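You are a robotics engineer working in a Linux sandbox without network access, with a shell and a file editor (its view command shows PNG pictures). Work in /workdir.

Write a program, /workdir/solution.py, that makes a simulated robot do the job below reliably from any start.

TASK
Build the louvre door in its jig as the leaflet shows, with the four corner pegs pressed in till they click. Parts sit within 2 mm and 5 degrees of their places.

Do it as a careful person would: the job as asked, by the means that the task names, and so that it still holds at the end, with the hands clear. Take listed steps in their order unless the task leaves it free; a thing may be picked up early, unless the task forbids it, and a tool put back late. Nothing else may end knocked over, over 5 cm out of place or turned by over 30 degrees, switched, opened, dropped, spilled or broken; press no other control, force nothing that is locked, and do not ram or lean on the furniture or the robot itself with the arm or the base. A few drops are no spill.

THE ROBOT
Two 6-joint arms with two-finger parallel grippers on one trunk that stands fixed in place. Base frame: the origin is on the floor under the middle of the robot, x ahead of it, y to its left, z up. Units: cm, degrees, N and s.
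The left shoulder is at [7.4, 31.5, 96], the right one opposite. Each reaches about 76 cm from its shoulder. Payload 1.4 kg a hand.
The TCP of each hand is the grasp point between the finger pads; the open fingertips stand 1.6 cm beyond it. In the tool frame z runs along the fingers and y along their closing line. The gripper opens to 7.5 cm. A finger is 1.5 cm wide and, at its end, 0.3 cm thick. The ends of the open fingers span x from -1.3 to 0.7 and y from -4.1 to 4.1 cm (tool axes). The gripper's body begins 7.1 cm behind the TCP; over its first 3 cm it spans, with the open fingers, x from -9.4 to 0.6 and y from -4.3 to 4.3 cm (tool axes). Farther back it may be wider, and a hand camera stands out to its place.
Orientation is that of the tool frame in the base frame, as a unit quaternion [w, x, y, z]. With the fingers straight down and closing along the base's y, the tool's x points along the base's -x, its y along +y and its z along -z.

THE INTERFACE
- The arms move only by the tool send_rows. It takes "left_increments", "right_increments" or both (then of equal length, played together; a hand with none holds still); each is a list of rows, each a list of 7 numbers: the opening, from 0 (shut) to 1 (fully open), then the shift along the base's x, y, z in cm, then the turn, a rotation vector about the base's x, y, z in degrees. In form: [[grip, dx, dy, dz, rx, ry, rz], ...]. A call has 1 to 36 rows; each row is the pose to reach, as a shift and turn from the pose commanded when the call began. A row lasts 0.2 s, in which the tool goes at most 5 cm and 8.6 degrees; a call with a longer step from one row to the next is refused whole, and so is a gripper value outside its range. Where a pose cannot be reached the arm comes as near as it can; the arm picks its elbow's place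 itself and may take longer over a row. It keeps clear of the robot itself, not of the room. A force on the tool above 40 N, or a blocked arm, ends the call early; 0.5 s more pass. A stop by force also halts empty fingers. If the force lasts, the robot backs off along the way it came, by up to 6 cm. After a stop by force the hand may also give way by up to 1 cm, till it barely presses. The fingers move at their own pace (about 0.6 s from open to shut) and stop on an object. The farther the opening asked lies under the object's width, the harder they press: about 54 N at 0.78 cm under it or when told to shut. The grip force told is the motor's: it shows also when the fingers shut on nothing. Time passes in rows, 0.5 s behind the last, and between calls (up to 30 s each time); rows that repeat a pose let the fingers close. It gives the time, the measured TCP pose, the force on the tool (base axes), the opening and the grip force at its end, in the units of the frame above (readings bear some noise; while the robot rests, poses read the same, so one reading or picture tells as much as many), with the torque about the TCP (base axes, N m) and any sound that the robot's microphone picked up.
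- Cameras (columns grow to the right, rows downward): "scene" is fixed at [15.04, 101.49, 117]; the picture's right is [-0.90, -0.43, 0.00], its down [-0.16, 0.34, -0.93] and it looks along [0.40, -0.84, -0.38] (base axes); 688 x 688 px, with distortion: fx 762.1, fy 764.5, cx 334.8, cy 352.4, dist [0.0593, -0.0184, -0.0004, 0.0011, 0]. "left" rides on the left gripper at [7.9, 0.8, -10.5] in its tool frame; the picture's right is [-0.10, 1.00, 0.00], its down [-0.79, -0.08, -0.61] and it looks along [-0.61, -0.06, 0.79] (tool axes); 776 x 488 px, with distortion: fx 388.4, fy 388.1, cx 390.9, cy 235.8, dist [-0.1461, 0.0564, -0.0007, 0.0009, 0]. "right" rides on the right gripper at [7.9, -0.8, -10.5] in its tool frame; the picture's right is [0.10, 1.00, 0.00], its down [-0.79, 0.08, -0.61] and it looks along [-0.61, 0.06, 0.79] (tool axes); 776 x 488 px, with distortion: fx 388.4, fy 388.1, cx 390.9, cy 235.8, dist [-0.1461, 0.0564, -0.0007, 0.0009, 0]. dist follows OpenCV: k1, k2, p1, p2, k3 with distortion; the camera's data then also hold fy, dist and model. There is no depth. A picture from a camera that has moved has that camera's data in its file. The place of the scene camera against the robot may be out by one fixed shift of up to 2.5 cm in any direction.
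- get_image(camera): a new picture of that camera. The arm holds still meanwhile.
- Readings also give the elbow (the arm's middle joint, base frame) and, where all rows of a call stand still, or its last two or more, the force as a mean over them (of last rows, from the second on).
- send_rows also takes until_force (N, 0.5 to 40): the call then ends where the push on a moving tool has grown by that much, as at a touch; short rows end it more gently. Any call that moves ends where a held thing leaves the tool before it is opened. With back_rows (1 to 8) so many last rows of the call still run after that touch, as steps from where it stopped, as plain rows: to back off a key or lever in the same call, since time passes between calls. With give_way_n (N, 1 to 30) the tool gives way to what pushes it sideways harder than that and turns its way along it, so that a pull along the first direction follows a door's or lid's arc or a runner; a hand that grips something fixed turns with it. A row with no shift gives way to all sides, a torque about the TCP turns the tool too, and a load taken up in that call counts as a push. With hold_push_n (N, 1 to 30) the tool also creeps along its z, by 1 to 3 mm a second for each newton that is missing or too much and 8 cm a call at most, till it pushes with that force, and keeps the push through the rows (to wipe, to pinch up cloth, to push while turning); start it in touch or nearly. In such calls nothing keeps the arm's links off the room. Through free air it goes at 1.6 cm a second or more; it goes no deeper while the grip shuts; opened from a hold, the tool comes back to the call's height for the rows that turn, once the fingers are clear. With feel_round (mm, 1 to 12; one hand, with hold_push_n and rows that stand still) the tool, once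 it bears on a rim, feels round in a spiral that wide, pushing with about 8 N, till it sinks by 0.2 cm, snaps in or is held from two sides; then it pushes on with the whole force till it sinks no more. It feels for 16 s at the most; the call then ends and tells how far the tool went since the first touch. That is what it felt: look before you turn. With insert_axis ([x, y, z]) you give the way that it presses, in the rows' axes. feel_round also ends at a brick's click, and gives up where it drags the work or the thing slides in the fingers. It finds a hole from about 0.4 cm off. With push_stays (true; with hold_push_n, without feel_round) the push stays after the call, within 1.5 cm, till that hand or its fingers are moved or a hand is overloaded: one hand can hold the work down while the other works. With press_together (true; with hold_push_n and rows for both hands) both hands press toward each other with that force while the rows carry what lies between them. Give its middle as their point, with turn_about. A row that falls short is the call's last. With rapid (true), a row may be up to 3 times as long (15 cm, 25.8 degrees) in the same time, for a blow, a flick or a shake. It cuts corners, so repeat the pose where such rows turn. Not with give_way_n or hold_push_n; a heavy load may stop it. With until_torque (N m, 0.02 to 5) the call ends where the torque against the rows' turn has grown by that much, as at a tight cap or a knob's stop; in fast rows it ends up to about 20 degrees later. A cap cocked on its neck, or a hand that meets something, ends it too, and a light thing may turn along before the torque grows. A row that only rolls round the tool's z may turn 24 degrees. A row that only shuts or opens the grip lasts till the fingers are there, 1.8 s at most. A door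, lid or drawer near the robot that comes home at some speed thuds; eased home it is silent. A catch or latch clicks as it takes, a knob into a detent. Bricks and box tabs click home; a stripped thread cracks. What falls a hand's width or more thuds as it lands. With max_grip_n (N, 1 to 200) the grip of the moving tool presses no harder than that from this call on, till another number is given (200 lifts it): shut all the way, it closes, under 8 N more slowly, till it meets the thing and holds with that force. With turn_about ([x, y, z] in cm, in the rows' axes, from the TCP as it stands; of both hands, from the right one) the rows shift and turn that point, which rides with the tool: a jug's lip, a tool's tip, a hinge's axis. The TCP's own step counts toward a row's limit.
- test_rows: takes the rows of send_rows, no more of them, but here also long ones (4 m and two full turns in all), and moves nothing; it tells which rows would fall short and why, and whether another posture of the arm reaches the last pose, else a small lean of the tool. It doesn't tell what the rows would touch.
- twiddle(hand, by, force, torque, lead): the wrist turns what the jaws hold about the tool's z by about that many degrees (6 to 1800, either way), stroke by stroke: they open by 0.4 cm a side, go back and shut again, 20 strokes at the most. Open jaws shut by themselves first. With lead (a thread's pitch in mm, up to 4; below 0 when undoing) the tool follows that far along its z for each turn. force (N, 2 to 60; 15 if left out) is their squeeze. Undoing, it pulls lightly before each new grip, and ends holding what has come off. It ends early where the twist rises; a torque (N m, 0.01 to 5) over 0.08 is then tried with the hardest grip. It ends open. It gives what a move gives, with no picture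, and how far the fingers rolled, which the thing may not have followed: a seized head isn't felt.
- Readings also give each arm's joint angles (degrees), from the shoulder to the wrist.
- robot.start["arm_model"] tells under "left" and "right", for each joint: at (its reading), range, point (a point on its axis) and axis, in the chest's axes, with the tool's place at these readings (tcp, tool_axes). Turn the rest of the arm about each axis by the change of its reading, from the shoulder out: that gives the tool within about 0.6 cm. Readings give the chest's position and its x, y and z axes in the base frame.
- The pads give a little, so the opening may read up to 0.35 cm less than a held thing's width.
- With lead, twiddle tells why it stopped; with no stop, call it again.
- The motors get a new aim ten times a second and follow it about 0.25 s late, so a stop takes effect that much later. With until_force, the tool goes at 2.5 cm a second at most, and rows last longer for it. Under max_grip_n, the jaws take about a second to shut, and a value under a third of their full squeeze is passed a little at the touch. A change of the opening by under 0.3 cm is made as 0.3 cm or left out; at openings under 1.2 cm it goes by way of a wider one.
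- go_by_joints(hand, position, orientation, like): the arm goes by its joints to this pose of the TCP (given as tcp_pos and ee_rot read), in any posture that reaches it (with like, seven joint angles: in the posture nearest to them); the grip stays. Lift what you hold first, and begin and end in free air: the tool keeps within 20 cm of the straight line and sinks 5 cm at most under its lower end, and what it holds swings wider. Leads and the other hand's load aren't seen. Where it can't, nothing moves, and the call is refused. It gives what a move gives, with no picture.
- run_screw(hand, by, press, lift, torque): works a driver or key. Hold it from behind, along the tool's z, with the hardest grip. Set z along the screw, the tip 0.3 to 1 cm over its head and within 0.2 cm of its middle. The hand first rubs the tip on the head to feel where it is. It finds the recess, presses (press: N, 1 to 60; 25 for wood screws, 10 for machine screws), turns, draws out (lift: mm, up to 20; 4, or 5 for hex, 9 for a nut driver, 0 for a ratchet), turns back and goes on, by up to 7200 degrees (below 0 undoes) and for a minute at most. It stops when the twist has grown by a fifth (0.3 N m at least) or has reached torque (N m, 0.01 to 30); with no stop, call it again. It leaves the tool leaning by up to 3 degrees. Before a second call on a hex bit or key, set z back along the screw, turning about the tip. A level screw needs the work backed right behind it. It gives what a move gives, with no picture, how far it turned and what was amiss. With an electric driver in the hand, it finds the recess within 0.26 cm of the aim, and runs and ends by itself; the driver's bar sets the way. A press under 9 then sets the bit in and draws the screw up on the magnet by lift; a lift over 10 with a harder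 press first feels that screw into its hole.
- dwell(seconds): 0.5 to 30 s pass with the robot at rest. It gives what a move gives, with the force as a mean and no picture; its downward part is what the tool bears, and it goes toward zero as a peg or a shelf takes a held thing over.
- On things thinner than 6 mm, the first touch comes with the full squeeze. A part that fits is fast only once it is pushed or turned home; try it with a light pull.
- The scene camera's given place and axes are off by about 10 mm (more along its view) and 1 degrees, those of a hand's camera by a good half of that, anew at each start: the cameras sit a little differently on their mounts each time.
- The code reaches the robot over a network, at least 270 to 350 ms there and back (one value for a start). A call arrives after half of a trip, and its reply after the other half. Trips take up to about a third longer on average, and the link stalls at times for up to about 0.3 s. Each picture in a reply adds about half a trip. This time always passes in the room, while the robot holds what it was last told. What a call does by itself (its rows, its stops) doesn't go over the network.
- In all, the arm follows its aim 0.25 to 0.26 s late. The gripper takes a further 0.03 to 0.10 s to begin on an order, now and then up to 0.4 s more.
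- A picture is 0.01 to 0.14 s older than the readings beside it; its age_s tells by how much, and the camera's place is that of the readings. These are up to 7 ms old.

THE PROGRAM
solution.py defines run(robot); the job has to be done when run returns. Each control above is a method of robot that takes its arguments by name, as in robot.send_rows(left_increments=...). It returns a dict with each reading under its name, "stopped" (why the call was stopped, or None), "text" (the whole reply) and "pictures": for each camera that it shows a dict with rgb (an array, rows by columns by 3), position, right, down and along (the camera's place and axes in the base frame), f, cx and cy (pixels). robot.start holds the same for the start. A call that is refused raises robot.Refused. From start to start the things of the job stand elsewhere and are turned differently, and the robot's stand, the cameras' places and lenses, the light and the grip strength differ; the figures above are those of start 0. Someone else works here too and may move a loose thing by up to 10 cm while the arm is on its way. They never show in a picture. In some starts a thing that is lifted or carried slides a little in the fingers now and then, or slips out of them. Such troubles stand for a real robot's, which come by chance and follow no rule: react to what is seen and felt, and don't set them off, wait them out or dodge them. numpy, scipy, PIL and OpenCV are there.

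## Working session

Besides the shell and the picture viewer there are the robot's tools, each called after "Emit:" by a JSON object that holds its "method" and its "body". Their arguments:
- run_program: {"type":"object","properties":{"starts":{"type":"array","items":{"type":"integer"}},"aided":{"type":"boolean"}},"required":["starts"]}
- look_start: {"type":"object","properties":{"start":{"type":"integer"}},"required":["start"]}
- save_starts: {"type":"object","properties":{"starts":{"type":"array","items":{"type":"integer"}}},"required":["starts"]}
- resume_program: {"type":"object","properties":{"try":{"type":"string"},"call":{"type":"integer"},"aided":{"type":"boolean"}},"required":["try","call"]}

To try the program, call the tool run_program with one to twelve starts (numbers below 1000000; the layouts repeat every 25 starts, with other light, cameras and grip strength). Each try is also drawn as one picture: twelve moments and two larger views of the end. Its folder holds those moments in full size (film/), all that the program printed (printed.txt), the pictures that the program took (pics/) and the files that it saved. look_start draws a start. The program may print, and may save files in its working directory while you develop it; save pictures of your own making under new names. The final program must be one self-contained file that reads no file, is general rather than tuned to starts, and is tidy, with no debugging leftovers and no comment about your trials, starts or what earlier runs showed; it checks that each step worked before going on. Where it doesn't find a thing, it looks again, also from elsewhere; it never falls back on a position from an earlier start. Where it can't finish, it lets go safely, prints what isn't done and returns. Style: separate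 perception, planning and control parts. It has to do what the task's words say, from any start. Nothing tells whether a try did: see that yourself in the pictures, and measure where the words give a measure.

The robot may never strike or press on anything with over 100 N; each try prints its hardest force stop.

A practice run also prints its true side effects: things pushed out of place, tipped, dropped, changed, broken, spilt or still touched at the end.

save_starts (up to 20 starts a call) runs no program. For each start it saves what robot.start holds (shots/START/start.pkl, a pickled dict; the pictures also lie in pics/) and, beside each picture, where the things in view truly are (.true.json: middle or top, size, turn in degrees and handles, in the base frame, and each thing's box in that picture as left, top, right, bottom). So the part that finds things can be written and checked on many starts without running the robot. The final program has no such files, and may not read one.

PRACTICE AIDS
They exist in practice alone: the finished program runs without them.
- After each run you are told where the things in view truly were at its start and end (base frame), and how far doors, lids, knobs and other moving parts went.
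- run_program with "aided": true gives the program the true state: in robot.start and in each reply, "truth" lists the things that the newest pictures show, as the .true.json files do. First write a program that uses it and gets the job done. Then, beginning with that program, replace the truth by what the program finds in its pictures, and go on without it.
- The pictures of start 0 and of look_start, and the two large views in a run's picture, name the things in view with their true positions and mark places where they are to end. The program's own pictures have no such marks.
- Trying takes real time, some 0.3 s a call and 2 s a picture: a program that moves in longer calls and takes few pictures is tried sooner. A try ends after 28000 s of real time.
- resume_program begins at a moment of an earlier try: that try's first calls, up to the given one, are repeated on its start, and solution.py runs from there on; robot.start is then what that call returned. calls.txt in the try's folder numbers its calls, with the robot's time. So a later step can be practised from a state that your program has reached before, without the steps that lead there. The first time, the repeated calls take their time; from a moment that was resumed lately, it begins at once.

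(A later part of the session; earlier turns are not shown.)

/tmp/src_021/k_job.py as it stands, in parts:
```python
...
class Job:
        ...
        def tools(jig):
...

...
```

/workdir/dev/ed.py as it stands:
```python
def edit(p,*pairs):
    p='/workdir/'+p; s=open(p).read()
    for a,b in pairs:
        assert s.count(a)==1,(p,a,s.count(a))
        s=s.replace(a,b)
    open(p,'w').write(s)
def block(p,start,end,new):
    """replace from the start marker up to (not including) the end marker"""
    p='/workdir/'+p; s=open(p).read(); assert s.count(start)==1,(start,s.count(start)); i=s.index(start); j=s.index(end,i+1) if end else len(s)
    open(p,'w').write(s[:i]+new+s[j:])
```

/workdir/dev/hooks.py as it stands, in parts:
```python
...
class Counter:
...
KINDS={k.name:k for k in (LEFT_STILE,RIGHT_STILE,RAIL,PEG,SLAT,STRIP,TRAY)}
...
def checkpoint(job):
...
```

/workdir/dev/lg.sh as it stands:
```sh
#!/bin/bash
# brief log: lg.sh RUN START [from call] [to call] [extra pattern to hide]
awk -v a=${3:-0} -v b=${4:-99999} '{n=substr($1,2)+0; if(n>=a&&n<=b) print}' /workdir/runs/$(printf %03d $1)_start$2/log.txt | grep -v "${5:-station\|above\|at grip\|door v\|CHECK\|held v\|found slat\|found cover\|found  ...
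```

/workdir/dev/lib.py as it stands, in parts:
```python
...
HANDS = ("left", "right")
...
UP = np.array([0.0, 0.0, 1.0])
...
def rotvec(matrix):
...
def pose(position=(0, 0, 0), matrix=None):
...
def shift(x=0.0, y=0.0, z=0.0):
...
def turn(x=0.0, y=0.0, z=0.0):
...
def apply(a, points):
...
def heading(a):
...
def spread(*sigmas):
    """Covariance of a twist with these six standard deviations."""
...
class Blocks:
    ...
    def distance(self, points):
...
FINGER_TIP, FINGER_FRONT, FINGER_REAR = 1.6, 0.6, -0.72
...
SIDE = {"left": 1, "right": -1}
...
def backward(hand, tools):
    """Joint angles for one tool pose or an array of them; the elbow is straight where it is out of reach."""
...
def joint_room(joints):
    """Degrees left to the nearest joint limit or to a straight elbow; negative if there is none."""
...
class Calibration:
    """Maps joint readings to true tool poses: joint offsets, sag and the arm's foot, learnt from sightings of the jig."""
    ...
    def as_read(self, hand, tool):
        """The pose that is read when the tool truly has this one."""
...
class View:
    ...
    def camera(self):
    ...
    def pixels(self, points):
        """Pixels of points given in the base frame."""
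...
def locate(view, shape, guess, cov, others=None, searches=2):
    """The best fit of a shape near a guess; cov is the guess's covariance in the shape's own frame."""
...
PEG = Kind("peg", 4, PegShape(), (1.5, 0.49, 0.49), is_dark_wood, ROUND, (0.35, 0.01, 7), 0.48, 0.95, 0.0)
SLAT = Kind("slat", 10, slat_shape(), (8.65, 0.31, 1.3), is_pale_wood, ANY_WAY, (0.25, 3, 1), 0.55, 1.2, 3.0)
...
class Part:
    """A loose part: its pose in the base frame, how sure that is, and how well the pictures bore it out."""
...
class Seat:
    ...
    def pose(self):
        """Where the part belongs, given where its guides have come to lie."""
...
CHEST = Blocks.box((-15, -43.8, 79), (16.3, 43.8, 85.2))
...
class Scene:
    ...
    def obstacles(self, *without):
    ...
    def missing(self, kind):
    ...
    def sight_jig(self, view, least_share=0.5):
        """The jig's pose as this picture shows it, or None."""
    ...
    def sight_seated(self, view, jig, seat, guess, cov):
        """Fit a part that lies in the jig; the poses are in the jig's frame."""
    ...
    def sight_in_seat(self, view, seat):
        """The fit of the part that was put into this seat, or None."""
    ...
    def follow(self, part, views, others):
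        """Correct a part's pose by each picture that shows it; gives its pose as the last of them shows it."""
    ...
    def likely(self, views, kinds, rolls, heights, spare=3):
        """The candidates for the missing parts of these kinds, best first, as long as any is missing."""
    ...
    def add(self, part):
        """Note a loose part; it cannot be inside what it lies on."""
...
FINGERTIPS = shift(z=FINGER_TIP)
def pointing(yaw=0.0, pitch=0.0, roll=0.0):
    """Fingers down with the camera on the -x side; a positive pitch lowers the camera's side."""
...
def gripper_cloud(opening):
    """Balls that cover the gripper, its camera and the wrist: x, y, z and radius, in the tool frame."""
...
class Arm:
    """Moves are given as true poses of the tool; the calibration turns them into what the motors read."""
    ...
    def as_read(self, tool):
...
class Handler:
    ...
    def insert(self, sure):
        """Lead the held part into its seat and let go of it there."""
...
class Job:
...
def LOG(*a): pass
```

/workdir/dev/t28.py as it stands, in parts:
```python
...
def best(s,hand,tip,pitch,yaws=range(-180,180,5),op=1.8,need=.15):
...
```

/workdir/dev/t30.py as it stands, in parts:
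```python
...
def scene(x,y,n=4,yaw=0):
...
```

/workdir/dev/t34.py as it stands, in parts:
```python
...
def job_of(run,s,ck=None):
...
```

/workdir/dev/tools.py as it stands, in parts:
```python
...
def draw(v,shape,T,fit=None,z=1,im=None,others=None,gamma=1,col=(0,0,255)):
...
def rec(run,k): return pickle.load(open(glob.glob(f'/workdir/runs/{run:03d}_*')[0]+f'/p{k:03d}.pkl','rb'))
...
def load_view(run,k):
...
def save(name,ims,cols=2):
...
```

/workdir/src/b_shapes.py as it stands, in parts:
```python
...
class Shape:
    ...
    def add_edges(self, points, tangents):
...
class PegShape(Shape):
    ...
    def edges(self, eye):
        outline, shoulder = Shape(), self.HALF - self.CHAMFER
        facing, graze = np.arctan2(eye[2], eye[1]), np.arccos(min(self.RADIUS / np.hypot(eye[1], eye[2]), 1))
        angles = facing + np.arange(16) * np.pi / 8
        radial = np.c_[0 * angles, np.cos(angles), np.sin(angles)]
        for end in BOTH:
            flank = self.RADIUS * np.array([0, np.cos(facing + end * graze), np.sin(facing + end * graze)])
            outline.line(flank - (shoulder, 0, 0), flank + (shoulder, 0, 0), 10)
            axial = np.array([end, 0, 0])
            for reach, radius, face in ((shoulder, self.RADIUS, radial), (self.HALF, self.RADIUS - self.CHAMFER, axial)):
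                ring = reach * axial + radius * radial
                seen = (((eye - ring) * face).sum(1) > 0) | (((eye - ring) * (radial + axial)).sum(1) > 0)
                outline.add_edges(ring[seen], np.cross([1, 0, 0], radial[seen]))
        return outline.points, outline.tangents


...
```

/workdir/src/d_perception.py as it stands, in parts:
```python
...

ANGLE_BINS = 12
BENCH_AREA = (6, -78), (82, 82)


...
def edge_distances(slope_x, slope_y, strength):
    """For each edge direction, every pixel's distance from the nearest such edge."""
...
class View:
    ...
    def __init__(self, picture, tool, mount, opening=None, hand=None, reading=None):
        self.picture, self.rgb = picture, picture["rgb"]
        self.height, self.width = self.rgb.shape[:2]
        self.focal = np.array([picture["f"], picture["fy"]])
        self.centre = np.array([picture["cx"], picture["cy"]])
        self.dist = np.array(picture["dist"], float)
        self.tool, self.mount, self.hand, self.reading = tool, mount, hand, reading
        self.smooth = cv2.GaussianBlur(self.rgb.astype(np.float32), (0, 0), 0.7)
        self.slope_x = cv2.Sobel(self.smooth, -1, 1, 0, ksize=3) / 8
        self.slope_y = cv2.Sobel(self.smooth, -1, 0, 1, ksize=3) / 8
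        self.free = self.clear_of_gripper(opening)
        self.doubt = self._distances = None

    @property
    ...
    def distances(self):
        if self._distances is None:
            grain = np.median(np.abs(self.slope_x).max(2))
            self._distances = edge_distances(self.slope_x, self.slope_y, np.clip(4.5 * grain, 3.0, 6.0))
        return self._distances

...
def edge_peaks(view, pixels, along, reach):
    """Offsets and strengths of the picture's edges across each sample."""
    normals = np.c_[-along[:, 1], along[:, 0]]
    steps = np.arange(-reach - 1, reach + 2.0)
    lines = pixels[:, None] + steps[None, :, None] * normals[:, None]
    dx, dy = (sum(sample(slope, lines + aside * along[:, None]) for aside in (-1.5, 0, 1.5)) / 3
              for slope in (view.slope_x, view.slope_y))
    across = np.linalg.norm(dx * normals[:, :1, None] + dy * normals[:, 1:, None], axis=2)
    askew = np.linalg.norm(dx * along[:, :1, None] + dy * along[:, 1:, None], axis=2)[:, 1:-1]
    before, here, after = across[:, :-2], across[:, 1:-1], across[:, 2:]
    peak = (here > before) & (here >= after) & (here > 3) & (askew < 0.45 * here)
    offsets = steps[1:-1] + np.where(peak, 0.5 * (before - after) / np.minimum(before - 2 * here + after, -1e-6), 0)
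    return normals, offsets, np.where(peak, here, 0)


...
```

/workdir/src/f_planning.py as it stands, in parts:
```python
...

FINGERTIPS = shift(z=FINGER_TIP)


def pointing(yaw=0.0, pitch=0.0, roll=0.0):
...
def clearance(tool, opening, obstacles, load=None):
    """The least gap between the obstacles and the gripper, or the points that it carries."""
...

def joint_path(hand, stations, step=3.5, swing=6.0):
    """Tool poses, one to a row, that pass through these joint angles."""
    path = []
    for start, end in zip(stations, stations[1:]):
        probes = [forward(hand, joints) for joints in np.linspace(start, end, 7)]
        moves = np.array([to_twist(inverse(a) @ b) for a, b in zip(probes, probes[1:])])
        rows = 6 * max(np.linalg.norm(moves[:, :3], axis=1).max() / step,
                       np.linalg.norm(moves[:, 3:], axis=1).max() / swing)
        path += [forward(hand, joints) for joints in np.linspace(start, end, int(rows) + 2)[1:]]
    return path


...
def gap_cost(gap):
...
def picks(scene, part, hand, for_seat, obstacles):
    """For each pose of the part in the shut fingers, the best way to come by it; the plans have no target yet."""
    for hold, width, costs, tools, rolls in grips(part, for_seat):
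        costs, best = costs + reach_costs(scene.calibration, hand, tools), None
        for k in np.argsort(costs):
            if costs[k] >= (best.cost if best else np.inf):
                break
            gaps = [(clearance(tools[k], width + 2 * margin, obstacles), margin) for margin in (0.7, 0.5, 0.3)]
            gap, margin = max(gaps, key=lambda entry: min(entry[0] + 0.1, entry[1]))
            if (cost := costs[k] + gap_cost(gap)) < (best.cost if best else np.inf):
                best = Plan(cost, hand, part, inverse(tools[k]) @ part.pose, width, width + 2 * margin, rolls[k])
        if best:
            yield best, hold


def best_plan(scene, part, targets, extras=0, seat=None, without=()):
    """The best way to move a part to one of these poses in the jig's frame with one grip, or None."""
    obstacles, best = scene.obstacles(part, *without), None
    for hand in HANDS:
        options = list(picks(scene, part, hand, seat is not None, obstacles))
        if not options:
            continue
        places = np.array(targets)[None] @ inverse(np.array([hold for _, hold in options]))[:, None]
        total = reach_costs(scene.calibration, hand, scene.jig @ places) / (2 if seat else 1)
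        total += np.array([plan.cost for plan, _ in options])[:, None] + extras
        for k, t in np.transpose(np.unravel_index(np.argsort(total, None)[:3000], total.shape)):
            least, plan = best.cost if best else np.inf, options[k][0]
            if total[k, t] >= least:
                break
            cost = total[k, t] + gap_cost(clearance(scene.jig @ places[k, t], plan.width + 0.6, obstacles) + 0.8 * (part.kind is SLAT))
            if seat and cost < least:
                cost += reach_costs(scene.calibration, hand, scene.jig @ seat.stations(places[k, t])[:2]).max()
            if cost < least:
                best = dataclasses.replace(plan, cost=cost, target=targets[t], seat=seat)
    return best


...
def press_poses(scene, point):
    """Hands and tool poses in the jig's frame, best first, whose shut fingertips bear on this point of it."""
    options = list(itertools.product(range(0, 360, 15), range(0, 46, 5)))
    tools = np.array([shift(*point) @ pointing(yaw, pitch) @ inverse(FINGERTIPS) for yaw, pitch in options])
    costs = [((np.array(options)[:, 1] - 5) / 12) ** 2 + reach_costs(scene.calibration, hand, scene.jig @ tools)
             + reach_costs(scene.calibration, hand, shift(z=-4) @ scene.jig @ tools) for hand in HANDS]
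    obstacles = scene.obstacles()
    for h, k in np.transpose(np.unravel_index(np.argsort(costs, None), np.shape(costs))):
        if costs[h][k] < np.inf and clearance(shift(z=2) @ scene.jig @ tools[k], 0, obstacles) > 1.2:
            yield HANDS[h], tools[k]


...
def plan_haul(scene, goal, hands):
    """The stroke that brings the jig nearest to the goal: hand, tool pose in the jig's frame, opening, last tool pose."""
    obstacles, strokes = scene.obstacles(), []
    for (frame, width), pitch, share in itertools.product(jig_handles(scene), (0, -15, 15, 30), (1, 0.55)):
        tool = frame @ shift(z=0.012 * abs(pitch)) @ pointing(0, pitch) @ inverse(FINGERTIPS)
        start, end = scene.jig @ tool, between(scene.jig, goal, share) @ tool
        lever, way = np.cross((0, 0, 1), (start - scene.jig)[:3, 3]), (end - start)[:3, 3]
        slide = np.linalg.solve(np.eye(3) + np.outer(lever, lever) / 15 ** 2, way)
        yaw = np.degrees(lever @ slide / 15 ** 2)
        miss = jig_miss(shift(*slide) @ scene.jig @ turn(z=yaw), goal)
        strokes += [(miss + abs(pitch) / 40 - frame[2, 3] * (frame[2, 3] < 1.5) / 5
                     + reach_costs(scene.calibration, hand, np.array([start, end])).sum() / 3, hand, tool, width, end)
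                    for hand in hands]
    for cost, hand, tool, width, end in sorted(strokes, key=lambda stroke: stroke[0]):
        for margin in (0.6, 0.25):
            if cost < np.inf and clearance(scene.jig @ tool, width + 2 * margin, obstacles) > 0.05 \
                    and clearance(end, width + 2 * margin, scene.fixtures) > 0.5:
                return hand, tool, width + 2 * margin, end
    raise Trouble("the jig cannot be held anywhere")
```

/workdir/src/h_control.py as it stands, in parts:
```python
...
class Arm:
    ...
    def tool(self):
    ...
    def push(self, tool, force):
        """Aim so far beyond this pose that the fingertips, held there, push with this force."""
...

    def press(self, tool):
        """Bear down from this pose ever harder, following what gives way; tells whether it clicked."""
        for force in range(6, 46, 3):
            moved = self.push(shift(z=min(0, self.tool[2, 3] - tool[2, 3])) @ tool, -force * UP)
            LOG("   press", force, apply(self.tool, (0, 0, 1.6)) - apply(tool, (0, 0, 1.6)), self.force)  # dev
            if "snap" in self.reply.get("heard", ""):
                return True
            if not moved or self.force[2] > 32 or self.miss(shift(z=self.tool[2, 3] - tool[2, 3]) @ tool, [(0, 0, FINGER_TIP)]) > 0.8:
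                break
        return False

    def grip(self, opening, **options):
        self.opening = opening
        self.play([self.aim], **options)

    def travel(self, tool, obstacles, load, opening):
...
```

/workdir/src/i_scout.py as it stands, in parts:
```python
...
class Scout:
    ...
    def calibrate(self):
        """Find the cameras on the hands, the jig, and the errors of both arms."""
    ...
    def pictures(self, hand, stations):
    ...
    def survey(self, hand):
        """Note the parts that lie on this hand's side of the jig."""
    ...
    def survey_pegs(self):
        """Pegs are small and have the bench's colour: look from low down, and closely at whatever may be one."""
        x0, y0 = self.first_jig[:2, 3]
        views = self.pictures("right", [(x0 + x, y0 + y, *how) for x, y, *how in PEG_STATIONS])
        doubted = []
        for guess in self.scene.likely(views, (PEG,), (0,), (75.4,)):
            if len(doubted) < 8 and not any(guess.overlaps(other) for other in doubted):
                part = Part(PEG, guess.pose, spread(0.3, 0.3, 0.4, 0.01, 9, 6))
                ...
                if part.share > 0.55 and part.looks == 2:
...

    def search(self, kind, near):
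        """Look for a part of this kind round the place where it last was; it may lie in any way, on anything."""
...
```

```bash
cd /workdir && dev/lg.sh 24 45 | head -120
```

```text
[194] peg? [ 53.25 -30.37 75.58] 0.71 4 111 -> [ 53.12 -30.31 76.18] 0.67 2 [10, 11]
[194] found peg [ 53.12 -30.31 76.18] yaw 16 tilt 1 share 0.67
[198] peg? [ 38.28 -42.3 74.53] 0.63 4 64 -> [ 38.3 -42.26 75.02] 0.43 2 [12, 13]
[202] peg? [ 24.51 -33.98 75.3 ] 0.57 3 43 -> [ 24.47 -34.09 75.68] 0.65 2 [14, 15]
[202] found peg [ 24.47 -34.09 75.68] yaw 5 tilt 0 share 0.65
[206] peg? [ 21.67 -41.71 75.09] 0.5 1 5 -> [ 21.64 -41.92 75.23] 0.5 2 [16, 17]
[206] peg? [72.9 6.1 74.91] 0.0 0 0 -> [72.9 6.1 74.91] 0.0 0 []
[206] peg? [72.56 -3.6 74.91] 0.0 0 0 -> [72.56 -3.6 74.91] 0.0 0 []
[206] peg? [72.09 -8.65 74.91] -0.0 0 0 -> [72.09 -8.65 74.91] 0.0 0 []
[206] peg? [77.94 -3.25 74.91] -0.0 0 0 -> [77.94 -3.25 74.91] 0.0 0 []
[210] peg? [53.85 -2.9 74.91] 0.27 0 -11 -> [53.85 -2.9 74.91] -0.1 0 [18, 19]
[214] peg? [55.2 -0.21 74.91] -0.1 0 -38 -> [55.2 -0.21 74.91] -0.1 0 [20, 21]
[214] == far left peg right cost 8.1 to rest [ 53.12 -30.31 76.18] roll 0 held [0.06 0. 1.45] [-0. -1. 0.]
[216] part v22 (28, 0.58, ([ 0.22, -0.15, 0.06, -0.16, -0.12, 0.03]))
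[231] laid v26 (32, 0.67, ([ 0.17, -0.17, 0.21, 0.01, -0.42, -1.29]))
[231] found peg [31.16 9.05 77.36] yaw -92 tilt 20 share 0.64
[231] == far left peg left cost 3.6 to seat [31.16 9.05 77.36] roll 0 held [-0.34 -0. 1.89] [-0.71 0. 0.71]
[234] part v27 (52, 0.88, ([-0.01, 0.03, 0.15, -0.01, -0.08, 0.02]))
[255] RESULT far left peg v30 (21, 0.66, ([ 0.29, -0.01, 0. , -0.02, 0.3 , 0.52]), (-0.29))
[263] press 6 [-0.19 0.26 -0.59] [-0.3, -0.6, 2.5]
[264] press 9 [-0.22 0.2 -0.88] [0.7, 0.2, 6.7]
[265] press 12 [-0.19 0.24 -1.12] [-1.3, 0.4, 10.4]
[266] press 15 [-0.21 0.28 -1.3 ] [1.2, -0.8, 11.1]
[267] NOTE 267 heard snap
[267] press 18 [-0.24 0.22 -1.5 ] [-2.0, 0.4, 13.9]
[270] RESULT far left peg v32 (28, 0.78, ([ 1.65, 0.02, -0.03, -0.03, -0.08, -0.22]), (-0.34))
[270] == far right peg right cost 9.0 to rest [ 24.47 -34.09 75.68] roll 0 held [ 0.06 -0. 1.28] [-0. -1. -0.]
[273] part v33 (32, 0.67, ([ 0.14, -0.03, 0.18, -0.04, -0.16, 0.01]))
[287] laid v37 (34, 0.71, ([ 0.06, 0.22, 0.02, -0. , -0.11, -0.64]))
[287] found peg [31.26 5.89 77.33] yaw 59 tilt 10 share 0.70
[287] == far right peg right cost 3.9 to seat [31.26 5.89 77.33] roll 0 held [-0.34 0. 1.9 ] [-0.71 0. 0.71]
[289] part v38 (28, 0.76, ([-0.07, -0.05, -0.03, -0.01, 0.07, -0.03]))
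[310] RESULT far right peg v41 (19, 0.59, ([ 0.02, 0.02, -0. , -0.07, 0.22, 0.22]), (-0.02))
[314] press 6 [-0.87 -0.71 -0.9 ] [0.2, 0.5, 3.8]
[317] RESULT far right peg v43 (28, 0.68, ([ 0.89, -0.02, -0. , -0.07, -0.51, 0.77]), (-0.28))
[323] press 6 [-0.24 -0.13 -0.08] [-1.8, -1.3, 4.4]
[324] press 9 [-0.21 -0.24 -0.18] [-3.9, -1.6, 6.1]
[325] press 12 [-0.34 -0.11 -0.27] [1.2, 0.8, 10.6]
[326] press 15 [-0.35 -0.32 -0.4 ] [-2.4, -0.2, 11.1]
[327] NOTE 327 heard snap
[327] press 18 [-0.54 -0.18 -0.88] [-1.8, -1.0, 13.0]
[330] RESULT far right peg v45 (24, 0.69, ([ 1.67, -0.03, 0. , -0.07, -0.88, 0.9 ]), (-0.27))
[354] peg? [ 38.07 -42.24 74.52] 0.64 4 66 -> [ 38.08 -42.13 74.75] 0.51 2 [56, 57]
[358] peg? [ 21.31 -41.84 75.17] 0.64 1 19 -> [ 21.42 -41.85 75.21] 0.58 2 [58, 59]
[358] found peg [ 21.42 -41.85 75.21] yaw 148 tilt 4 share 0.58
[362] peg? [54.15 -2.22 74.91] 0.53 0 3 -> [54.15 -2.22 74.91] 0.33 0 [60, 61]
[362] peg? [72.15 -0.22 74.91] 0.0 0 0 -> [72.15 -0.22 74.91] 0.0 0 []
[362] peg? [71.85 -8.47 74.91] -0.0 0 0 -> [71.85 -8.47 74.91] 0.0 0 []
[366] peg? [ 37.35 -41.04 75.25] 0.42 2 -9 -> [ 37.82 -41.95 75.27] 0.36 2 [62, 63]
[370] peg? [ 59.92 -15.52 75.04] 0.41 1 -11 -> [ 59.92 -15.52 75.04] 0.25 0 [64, 65]
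[374] peg? [54.3 -0.12 74.91] 0.08 0 -14 -> [54.3 -0.12 74.91] -0.64 0 [66, 67]
[378] peg? [ 24. -48.36 74.91] 0.21 0 -23 -> [ 24. -48.36 74.91] 0.21 0 [68, 69]
[378] == near left peg right cost 7.9 to rest [ 21.42 -41.85 75.21] roll 0 held [0.37 0.01 1.59] [0. 1. 0.]
[380] part v70 (31, 0.65, ([-0.05, -0.03, -0.01, -0.02, 0.02, 0. ]))
[394] laid v74 (36, 0.75, ([-0.23, -0.43, 0.03, 0. , -0.66, 1.83]))
[394] found peg [31.82 5.76 77.41] yaw 152 tilt 20 share 0.70
[394] == near left peg left cost 3.5 to seat [31.82 5.76 77.41] roll 0 held [-0.38 0. 1.85] [ 0.75 -0. -0.66]
[397] part v75 (48, 0.81, ([ 0.16, -0.01, 0.05, 0.03, 0. , 0. ]))
[398] NOTE 398 left hand out of reach, approached as far as the arm can row 1 (row 1: the arm would meet the robot's body; short by 1.5 cm and 0.0 degrees)
[399] NOTE 399 left hand out of reach, approached as far as the arm can row 1 (row 1: the arm would meet the robot's body; short by 1.7 cm and 0.0 degrees)
[400] NOTE 400 left hand out of reach, approached as far as the arm can row 1 (row 1: the arm would meet the robot's body; short by 1.8 cm and 0.0 degrees)
[401] NOTE 401 left hand out of reach, approached as far as the arm can row 1 (row 1: the arm would meet the robot's body; short by 1.7 cm and 0.0 degrees)
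[402] NOTE 402 left hand out of reach, approached as far as the arm can row 1 (row 1: the arm would meet the robot's body; short by 1.7 cm and 0.0 degrees)
[403] NOTE 403 left hand out of reach, approached as far as the arm can row 1 (row 1: the arm would meet the robot's body; short by 0.7 cm and 0.0 degrees)
[404] width 0.00
[406] NOTE 406 left hand out of reach, approached as far as the arm can row 1 (row 1: the arm would meet the robot's body; short by 0.5 cm and 0.0 degrees)
[406] LOST a peg was lost [31.57 5.86 77.47]
[412] found peg [31.72 5.84 77.6 ] yaw 152 tilt 2 share 0.81
[412] == near left peg left cost 4.6 to seat [31.72 5.84 77.6 ] roll 0 held [-0.4 -0. 1.82] [ 0.8 -0. -0.6]
[414] part v79 (51, 0.86, ([ 0.11, 0.02, -0.07, 0.01, -0.1 , -0.04]))
[415] NOTE 415 left hand out of reach, approached as far as the arm can row 1 (row 1: the arm would meet the robot's body; short by 1.6 cm and 1.0 degrees)
[416] NOTE 416 left hand out of reach, approached as far as the arm can row 1 (row 1: the arm would meet the robot's body; short by 1.7 cm and 1.0 degrees)
[417] NOTE 417 left hand out of reach, approached as far as the arm can row 1 (row 1: the arm would meet the robot's body; short by 1.7 cm and 1.0 degrees)
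[418] NOTE 418 left hand out of reach, approached as far as the arm can row 1 (row 1: the arm would meet the robot's body; short by 1.6 cm and 1.0 degrees)
[419] NOTE 419 left hand out of reach, approached as far as the arm can row 1 (row 1: the arm would meet the robot's body; short by 1.7 cm and 1.0 degrees)
[420] NOTE 420 left hand out of reach, approached as far as the arm can row 1 (row 1: the arm would meet the robot's body; short by 0.7 cm and 0.0 degrees)
[421] width 0.00
[423] LOST a peg was lost [31.57 5.88 77.52]
[429] found peg [ 55.75 -14.38 74.29] yaw 0 tilt 1 share 0.55
[429] TROUBLE there is no peg in reach
[429] TROUBLE there is no peg in reach
[429] TROUBLE there is no peg in reach
[429] TROUBLE there is no peg in reach
[429] TROUBLE there is no peg in reach
[429] FAILED there is no peg in reach
```

```bash
cd /workdir/dev && cat > t37.py <<'EOF'
from tools import *
run=(24,45); ims=[]
for ks,p,yaw in (((10,11),(53.12,-30.31,76.18),16),((12,13),(38.3,-42.26,75.0),None),((14,15),(24.47,-34.09,75.68),5),((16,17),(21.64,-41.92,75.23),150)):
    for k in ks:
        v=load_view(run,k); best=None
        for y in ([yaw] if yaw is not None else range(0,180,20)):
            f=locate(v,PEG.shape,shift(*p)@turn(z=y),spread(.4,.4,.4,.01,5,8),searches=2)
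            if best is None or f.merit>best.merit: best=f
        f=best; c=v.pixels(f.pose[:3,3]).round().astype(int); z=4
        a=cv2.resize(v.rgb,None,fx=z,fy=z,interpolation=cv2.INTER_CUBIC); b=draw(v,PEG.shape,f.pose,f,z)
        for im in (a,b):
            im=cv2.copyMakeBorder(im,200,200,200,200,0); ims.append(im[c[1]*z+20:c[1]*z+380,c[0]*z+20:c[0]*z+380].copy())
        print(k,f.count,round(f.share,2),f.pose[:3,3],round(np.linalg.norm(v.camera[:3,3]-f.pose[:3,3]),1))
save('/tmp/a.png',ims,4)
EOF
python3 t37.py
```

```text
10 40 0.75 [ 53.01 -30.25  76.29] 18.6
11 38 0.69 [ 53.16 -30.38  76.42] 18.7
12 27 0.51 [ 38.22 -42.06  75.02] 19.8
13 29 0.53 [ 38.41 -42.22  75.07] 19.8
14 41 0.75 [ 24.32 -34.1   76.08] 18.3
15 43 0.78 [ 24.46 -34.23  76.15] 18.7
16 29 0.53 [ 21.49 -41.95  75.49] 18.5
17 27 0.56 [ 21.8  -41.98  75.13] 19.6
```

View /tmp/a.png

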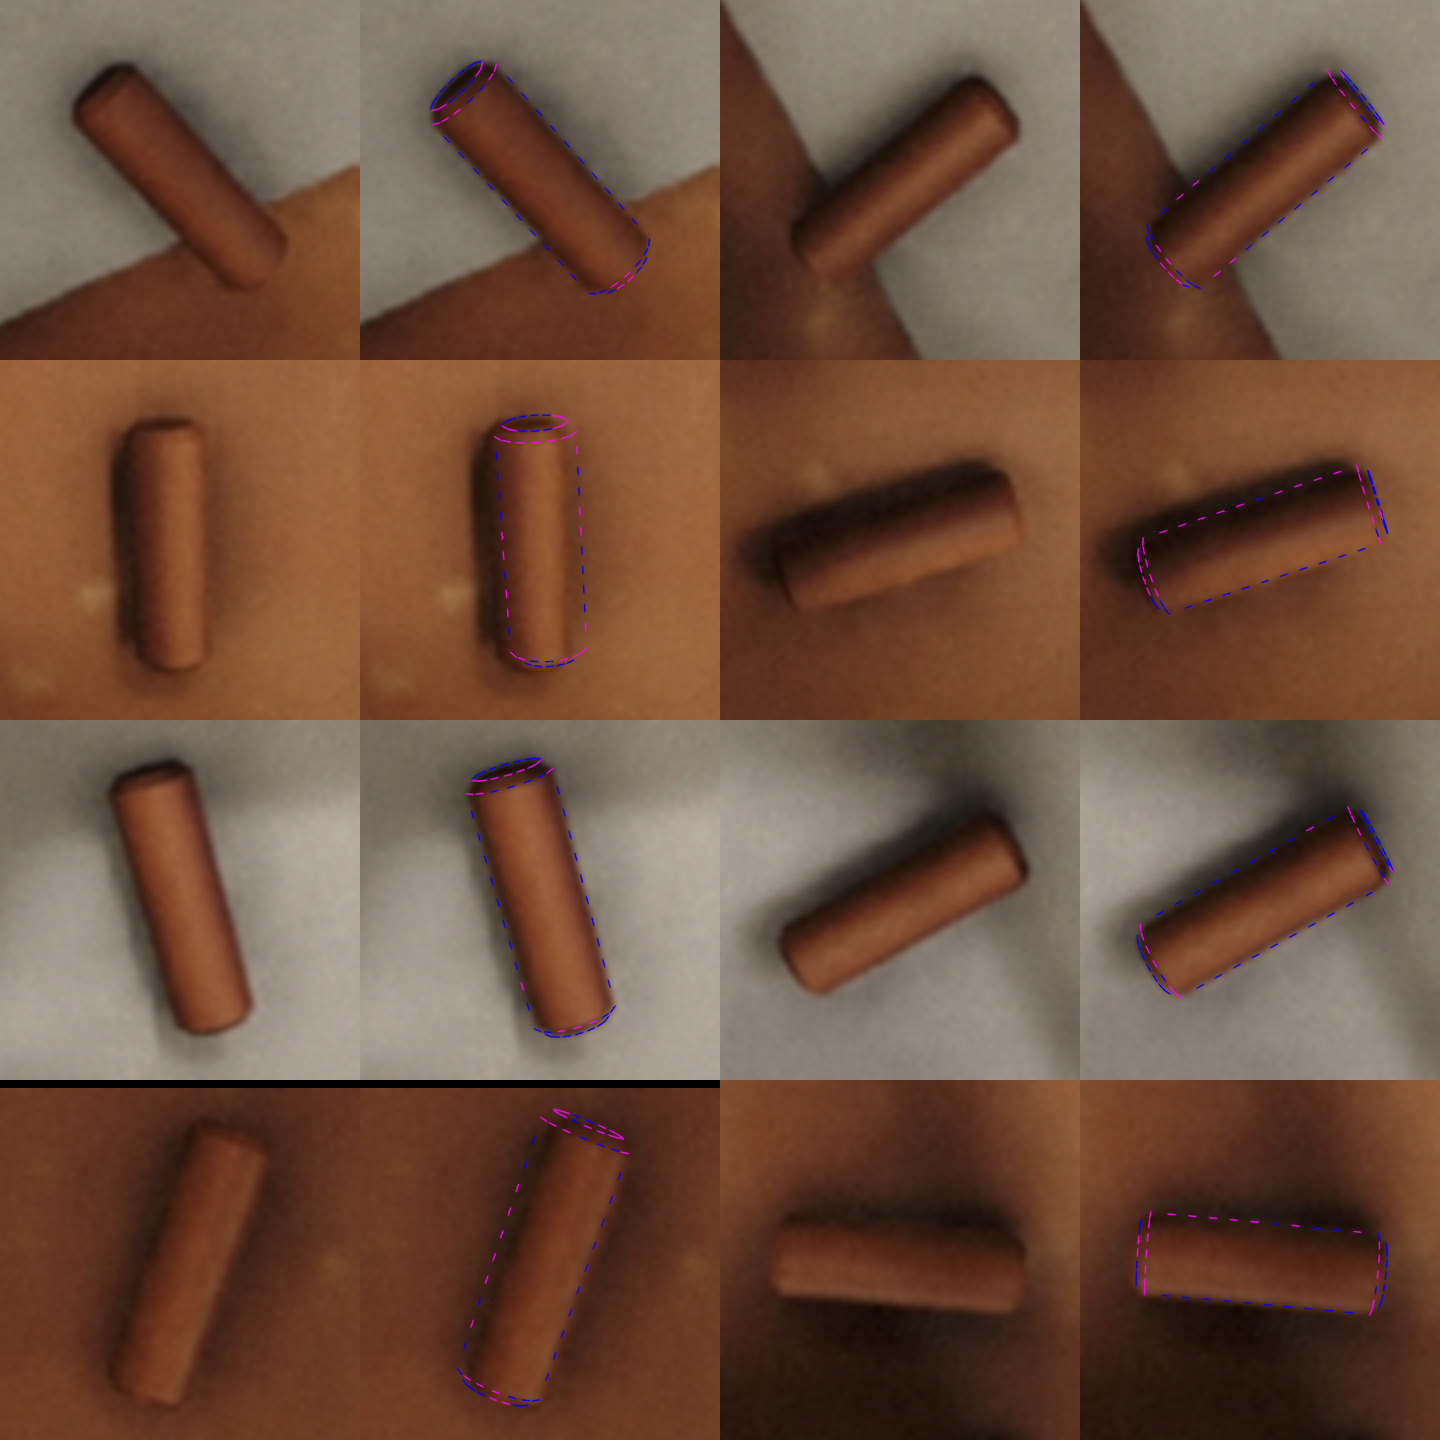

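```bash
cd /workdir && cat > /tmp/e.py <<'EOF'
import sys; sys.path.insert(0,'/workdir/dev')
from ed import *
edit('src/b_shapes.py',('''np.arange(16) * np.pi / 8''','''np.arange(20) * np.pi / 10'''),
('''                seen = (((eye - ring) * face).sum(1) > 0) | (((eye - ring) * (radial + axial)).sum(1) > 0)
''','''                seen = (((eye - ring) * face).sum(1) > 0) != (((eye - ring) * (radial + axial)).sum(1) > 0)
'''))
edit('src/d_perception.py',('''        self.doubt = self._distances = None
''','''        self.grain = np.median(np.abs(self.slope_x).max(2))
        self.doubt = self._distances = None
'''),('''            grain = np.median(np.abs(self.slope_x).max(2))
            self._distances = edge_distances(self.slope_x, self.slope_y, np.clip(4.5 * grain, 3.0, 6.0))''','''            self._distances = edge_distances(self.slope_x, self.slope_y, np.clip(4.5 * self.grain, 3.0, 6.0))'''),
("(here > 3) &","(here > FAINT[0]) &"),("ANGLE_BINS = 12\n","ANGLE_BINS = 12\nFAINT = [3]\n"))
block('src/h_control.py','    def press(self, tool):','    def grip(','''    def press(self, tool):
        """Bear down from this pose ever harder, following what gives way; tells whether it clicked."""
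        wanted, force = tool, 0.0
        for _ in range(24):
            force = max(0.0, force + 6 * min(0.55, self.tool[2, 3] - wanted[2, 3]))
            wanted = shift(z=self.tool[2, 3] - 0.55 - tool[2, 3]) @ tool
            moved = self.push(wanted, -force * UP)
            LOG("   press", round(force, 1), apply(self.tool, (0, 0, 1.6)) - apply(tool, (0, 0, 1.6)), self.force)  # dev
            if "snap" in self.reply.get("heard", ""):
                return True
            if not moved or force > 42 or self.force[2] > 32 or np.linalg.norm((self.tool - tool)[:2] @ FINGERTIPS[:, 3]) > 0.8:
                break
        return False

''')
EOF
python3 /tmp/e.py && dev/build.sh && cd dev && cat > t38.py <<'EOF'
from t34 import *
run=(24,45)
cases=[(k,shift(*p)@turn(z=yaw)) for ks,p,yaw in (((10,11),(53.12,-30.31,76.18),16),((12,13),(38.3,-42.26,75.0),-5),((14,15),(24.47,-34.09,75.68),5),((16,17),(21.64,-41.92,75.23),150),((26,27),(31.16,9.05,77.36),-92),((37,38),(31.26,5.89,77.33),59),((18,19),(53.85,-2.9,74.9),0),((64,65),(59.92,-15.5,75),0),((68,69),(24,-48.4,75),0)) for k in ks]
V={k:load_view(run,k) for k,_ in cases}
print([round(float(v.grain),2) for v in V.values()])
for thr in (3,2.2,1.6,1.2):
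    FAINT[0]=thr; row=[]
    for k,T in cases:
        f=max((locate(V[k],PEG.shape,T@turn(z=y),spread(.4,.4,.4,.01,5,10),searches=2) for y in (0,-20,20)),key=lambda f:f.merit)
        row.append(f'{f.share:.2f}')
    print(thr,' '.join(row))
j=job_of(24,45); sc=j.scene
for k,i,z in ((30,0,3.3),(32,0,1.95),(41,1,3.6),(43,1,2.7),(45,1,1.95)):
    v=load_view(run,k); jig=sc.sight_jig.__func__
    sc.calibration.state,sc.calibration.cov=v.rec['cal']; seat=sc.steps[2][i]; seat.taken=seat.pose.copy(); seat.taken[2,3]=z
    for thr in (3,2):
        FAINT[0]=thr; f=sc.sight_in_seat(v,seat); print(k,thr,f and (f.count,round(f.share,2),f.pose[:3,3]),end=' | ')
    print()
EOF
python3 t38.py
```

```text
[0.75, 0.73, 0.74, 0.75, 0.73, 0.75, 0.71, 0.72, 0.85, 0.93, 0.86, 0.83, 0.76, 1.03, 0.79, 0.83, 0.75, 0.71]
3 0.93 0.76 0.63 0.61 0.97 0.97 0.61 0.74 0.92 1.00 0.95 0.75 0.50 0.71 0.38 0.55 0.13 0.37
2.2 0.93 0.79 0.63 0.61 0.97 0.97 0.74 0.74 0.92 1.00 0.95 0.75 0.53 0.71 0.40 0.55 0.21 0.45
1.6 0.93 0.79 0.61 0.61 0.97 0.97 0.61 0.74 0.92 1.00 0.95 0.78 0.53 0.71 0.45 0.55 0.24 0.45
1.2 0.93 0.79 0.63 0.61 0.97 1.00 0.71 0.74 0.92 1.00 0.95 0.78 0.53 0.71 0.45 0.55 0.29 0.39
30 3 None | 30 2 None | 
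32 3 None | 32 2 None | 
41 3 None | 41 2 None | 
43 3 (17, 0.81, array([12.71, -9.71,  2.67])) | 43 2 (17, 0.81, array([12.71, -9.71,  2.68])) | 
45 3 None | 45 2 None | 
```

```bash
cd /workdir && cat > /tmp/e.py <<'EOF'
import sys; sys.path.insert(0,'/workdir/dev')
from ed import *
edit('src/b_shapes.py',('''                outline.add_edges(ring[seen]''','''                seen |= face is axial and eye @ axial > 0.55 * np.linalg.norm(eye)
                outline.add_edges(ring[seen]'''))
edit('src/d_perception.py',("(here > FAINT[0]) &","(here > 3) &"),("FAINT = [3]\n",""),('''        self.grain = np.median(np.abs(self.slope_x).max(2))
''',''),('''            self._distances = edge_distances(self.slope_x, self.slope_y, np.clip(4.5 * self.grain, 3.0, 6.0))''','''            grain = np.median(np.abs(self.slope_x).max(2))
            self._distances = edge_distances(self.slope_x, self.slope_y, np.clip(4.5 * grain, 3.0, 6.0))'''))
EOF
python3 /tmp/e.py && dev/build.sh && cd dev && cat > t38.py <<'EOF'
from t34 import *
run=(24,45)
lib.LOG=lambda *a:None
for k,i,z,ck in ((30,0,3.3,170),(32,0,1.95,170),(41,1,3.6,270),(43,1,2.7,270),(45,1,1.95,270)):
    j=job_of(24,45,ck); sc=j.scene
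    v=load_view(run,k)
    sc.calibration.state,sc.calibration.cov=v.rec['cal']; seat=sc.steps[2][i]; seat.taken=seat.pose.copy(); seat.taken[2,3]=z
    jig=sc.sight_jig(v); f=sc.sight_seated(v,jig,seat,seat.taken,spread(0.8, 0.08, 0.08, 0.01, 2, 2)); print(k,f.count,round(f.share,2),f.pose[:3,3])
EOF
python3 t38.py; cat > x11.py <<'EOF'
def run(robot):
    out=[]
    for hand in HANDS:
        arm=Arm(robot,hand,Calibration()); s=SIDE[hand]
        for y,yaw,pitch,z in ((6,-28,45,77.5),(6,0,45,77.5),(6,0,30,77.5),(20,0,15,76),(35,0,0,76),(42,0,-15,75),(20,90,0,76),(10,-90,0,76),(35,60,0,76),(30,0,-40,76),(5,-100,-45,82),(5,0,0,82),(47,0,0,75),(52,0,20,75)):
            def ok(x):
                T=shift(x,y*s,z)@pointing(yaw*s,pitch)
                row=np.r_[1,T[:3,3]-arm.reading[:3,3],rotvec(T[:3,:3]@arm.reading[:3,:3].T)]
                r=robot.test_rows(**{hand+'_increments':[np.round(row,3).tolist()]})
                return r['text'],T
            if not out: print(ok(20)[0][:600]); print(ok(40)[0][:600])
            lo,hi=10,40; why=''
            for _ in range(7):
                m=(lo+hi)/2; t,T=ok(m)
                if 'short by' in t: lo=m; why=t[t.find('short by')-70:t.find('short by')+30]
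                else: hi=m
            T=shift(hi,y*s,z)@pointing(yaw*s,pitch); b=gripper_cloud(7.5); d=CHEST.distance(apply(T,b[:,:3]))-b[:,3]
            out.append(1); print(hand,y,yaw,pitch,z,'x',round(hi,1),'gap',round(d.min(),1),b[d.argmin()],'room',round(float(joint_room(backward(hand,T))),1),why.replace('\n',' '))
        break
EOF
cd .. && dev/build.sh dev/x11.py
```

```text
30 23 0.74 [12.71  9.72  2.98]
32 28 0.8 [12.67  9.73  1.95]
41 25 0.81 [12.69 -9.69  3.13]
43 33 0.82 [12.7  -9.72  2.7 ]
45 26 0.76 [12.71 -9.72  1.9 ]
```

Emit:
{"method": "run_program", "body": {"starts": [45], "aided": true}}

```text
start 45: the program ran to its end; ended at 33 s after 100 calls; force stops 0; side effects: none; picture: runs/025_start45/film.png
truly, at the start (base frame, cm): louvre jig middle [37.5, 9.0, 75.8], turned -90.0 degrees; left slotted stile middle [37.0, -11.1, 76.3], turned -88.0 degrees; lapped rail middle [37.4, -24.1, 76.3], turned 2.0 degrees; cover strip middle [38.7, 54.8, 76.0], turned -91.0 degrees; right slotted stile middle [37.2, -17.5, 76.3], turned -88.0 degrees; lapped rail middle [37.6, -30.5, 76.3], turned 2.0 degrees; cover strip middle [38.6, 49.0, 76.0], turned -91.0 degrees; louvre slat middle [24.3, 37.4, 76.4], turned -91.0 degrees; louvre slat middle [27.4, 37.3, 76.4], turned -91.0 degrees; louvre slat middle [30.5, 37.3, 76.4], turned -91.0 degrees; louvre slat middle [33.6, 37.2, 76.4], turned -91.0 degrees; louvre slat middle [36.7, 37.1, 76.4], turned -91.0 degrees; louvre slat middle [39.8, 37.0, 76.4], turned -91.0 degrees; louvre slat middle [42.9, 37.0, 76.4], turned -91.0 degrees; louvre slat middle [46.0, 36.9, 76.4], turned -91.0 degrees; louvre slat middle [49.1, 36.8, 76.4], turned -91.0 degrees
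truly, at the end (base frame, cm): louvre jig middle [37.5, 9.0, 75.8], turned -90.0 degrees; left slotted stile middle [37.0, -11.1, 76.3], turned -88.0 degrees; lapped rail middle [37.4, -24.1, 76.3], turned 2.0 degrees; cover strip middle [38.7, 54.8, 76.0], turned -91.0 degrees; right slotted stile middle [37.2, -17.5, 76.3], turned -88.0 degrees; lapped rail middle [37.6, -30.5, 76.3], turned 2.0 degrees; cover strip middle [38.6, 49.0, 76.0], turned -91.0 degrees; louvre slat middle [24.3, 37.4, 76.4], turned -91.0 degrees; louvre slat middle [27.4, 37.3, 76.4], turned -91.0 degrees; louvre slat middle [30.5, 37.3, 76.4], turned -91.0 degrees; louvre slat middle [33.6, 37.2, 76.4], turned -91.0 degrees; louvre slat middle [36.7, 37.1, 76.4], turned -91.0 degrees; louvre slat middle [39.8, 37.0, 76.4], turned -91.0 degrees; louvre slat middle [42.9, 37.0, 76.4], turned -91.0 degrees; louvre slat middle [46.0, 36.9, 76.4], turned -91.0 degrees; louvre slat middle [49.1, 36.8, 76.4], turned -91.0 degrees
obot's body; short by 7.4 cm and 14.0 degrees; no clear posture reaches the last pose from here)
every row is in reach
left 6 -28 45 77.5 x 31.3 gap 0.9 [  8.3   0.  -11.    2.1] room 26.0  would fall short: row 1 (row 1: the arm would meet the robot's body; short by 6.3 cm and 12.0 degre
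left 6 0 45 77.5 x 39.5 gap 7.5 [  8.3   0.  -11.    2.1] room 47.8 and would fall short: row 1 (row 1: the arm would meet the other arm; short by 1.3 cm and 2.0 degree
left 6 0 30 77.5 x 37.7 gap 6.6 [  8.3   0.  -11.    2.1] room 47.2 and would fall short: row 1 (row 1: the arm would meet the other arm; short by 1.5 cm and 2.0 degree
left 20 0 15 76 x 29.7 gap 0.4 [  8.3   0.  -11.    2.1] room 32.4  would fall short: row 1 (row 1: the arm would meet the robot's body; short by 0.6 cm and 0.0 degree
left 35 0 0 76 x 20.3 gap -0.3 [  8.3   0.  -11.    2.1] room 21.6  would fall short: row 1 (row 1: the arm would meet the robot's body; short by 0.3 cm and 0.0 degree
left 42 0 -15 75 x 16.1 gap -0.0 [ 0.6  -3.75 -4.    0.28] room 31.2  would fall short: row 1 (row 1: the arm would meet the robot's body; short by 0.6 cm and 0.0 degree
left 20 90 0 76 x 22.7 gap -0.2 [-9.4    6.15  -6.1    0.385] room 9.4  would fall short: row 1 (row 1: the arm would meet the robot's body; short by 1.0 cm and 4.0 degree
left 10 -90 0 76 x 38.1 gap 15.3 [-9.4   -6.15  -6.1    0.385] room 36.7 and would fall short: row 1 (row 1: the arm would meet the other arm; short by 0.5 cm and 2.0 degree
left 35 60 0 76 x 22.0 gap -0.4 [ 0.6    6.15  -6.1    0.385] room 23.4  would fall short: row 1 (row 1: the arm would meet the robot's body; short by 0.8 cm and 2.0 degree
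left 30 0 -40 76 x 14.9 gap 0.1 [ 0.6   3.75 -3.    0.23] room 41.9  would fall short: row 1 (row 1: the arm would meet the robot's body; short by 5.6 cm and 9.0 degree
left 5 -100 -45 82 x 40 gap 15.4 [-9.4   -6.15  -6.1    0.385] room -22.7 and would fall short: row 1 (row 1: the arm would meet the other arm; short by 14.6 cm and 55.0 degr
left 5 0 0 82 x 34.6 gap 10.6 [  8.3   0.  -11.    2.1] room 33.1 and would fall short: row 1 (row 1: the arm would meet the other arm; short by 0.6 cm and 0.0 degree
left 47 0 0 75 x 17.3 gap -0.1 [ 0.4 -4.2 -7.2  0.7] room 30.0  would fall short: row 1 (row 1: the arm would meet the robot's body; short by 0.4 cm and 0.0 degree
left 52 0 20 75 x 17.7 gap 1.7 [ 0.6   -6.15  -6.1    0.385] room 30.2  would fall short: row 1 (row 1: the arm would meet the robot's body; short by 4.3 cm and 2.0 degree
```

```bash
cd /workdir && cat > /tmp/e.py <<'EOF'
import sys; sys.path.insert(0,'/workdir/dev')
from ed import *
block('src/i_scout.py','        doubted = []','    def search(','''        checked, missing = [], self.scene.missing(PEG)
        for guess in self.scene.likely(views, (PEG,), (0,), (75.4,)):
            if guess.looks and guess.merit > -8 and len(checked) < missing + 3 and not any(map(guess.overlaps, checked)):
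                part = Part(PEG, guess.pose, spread(0.3, 0.3, 0.4, 0.01, 9, 6))
                close = self.pictures("right", [(*guess.pose[:2, 3], 19, yaw, -5) for yaw in (-15, 60)])
                self.scene.follow(part, close, self.scene.obstacles())
                LOG("   peg?", guess.pose[:3, 3], round(guess.share, 2), guess.looks, round(guess.merit), "->", part.pose[:3, 3], round(part.share, 2), part.looks, [v.number for v in close])  # dev
                checked.append(part)
        for part in sorted(checked, key=lambda part: -part.merit)[:missing]:
            if part.share > PEG.least_share:
                self.scene.add(part)

''')
edit('src/f_planning.py',('''def joint_path(''','''def working_gap(scene, hand, tool, opening, obstacles):
    """The clearance at a pose that is come to from above; the robot keeps off its chest by what its motors read."""
    gap = clearance(tool, opening, obstacles)
    if gap > 0 and clearance(tool, opening, UNDER_CHEST) < 4:
        return min(gap, clearance(scene.calibration.as_read(hand, tool), opening, UNDER_CHEST) - 0.8)
    return gap


def joint_path('''),('''FINGERTIPS = shift(z=FINGER_TIP)
''','''FINGERTIPS = shift(z=FINGER_TIP)
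UNDER_CHEST = CHEST + CHEST.moved(shift(z=-4.5))
'''),
("(clearance(tools[k], width + 2 * margin, obstacles), margin)","(working_gap(scene, hand, tools[k], width + 2 * margin, obstacles), margin)"),
("            cost = total[k, t] + gap_cost(clearance(scene.jig @ places[k, t], plan.width + 0.6, obstacles) + 0.8 * (part.kind is SLAT))\n",
"""            gap = working_gap(scene, hand, scene.jig @ places[k, t], plan.width + 0.6, obstacles)
            cost = total[k, t] + gap_cost(gap + 0.8 * (part.kind is SLAT))
"""),
("clearance(shift(z=2) @ scene.jig @ tools[k], 0, obstacles) > 1.2","working_gap(scene, HANDS[h], shift(z=2) @ scene.jig @ tools[k], 0, obstacles) > 1.2"),
("clearance(scene.jig @ tool, width + 2 * margin, obstacles) > 0.05","working_gap(scene, hand, scene.jig @ tool, width + 2 * margin, obstacles) > 0.05"),
("clearance(end, width + 2 * margin, scene.fixtures) > 0.5","working_gap(scene, hand, end, width + 2 * margin, scene.fixtures) > 0.5"))
EOF
python3 /tmp/e.py && cat > dev/x12.py <<'EOF'
def run(robot):
    robot=Counter(robot); job=Job(robot)
    try:
        job.scout.calibrate(); LOG('jig',job.scene.jig[:3,3],heading(job.scene.jig),job.scene.red_at_foot); checkpoint(job)
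        job.scout.survey('right'); job.scout.survey('left'); checkpoint(job); job.scout.survey_pegs()
    except Trouble as t: LOG('FAILED',t); print('FAILED',t)
    checkpoint(job)
    print('missing',[(k.name,job.scene.missing(k)) for k in KINDS.values() if job.scene.missing(k)])
EOF
dev/build.sh dev/hooks.py dev/x12.py && python3 dev/chk.py
```

```text
(no output)
```

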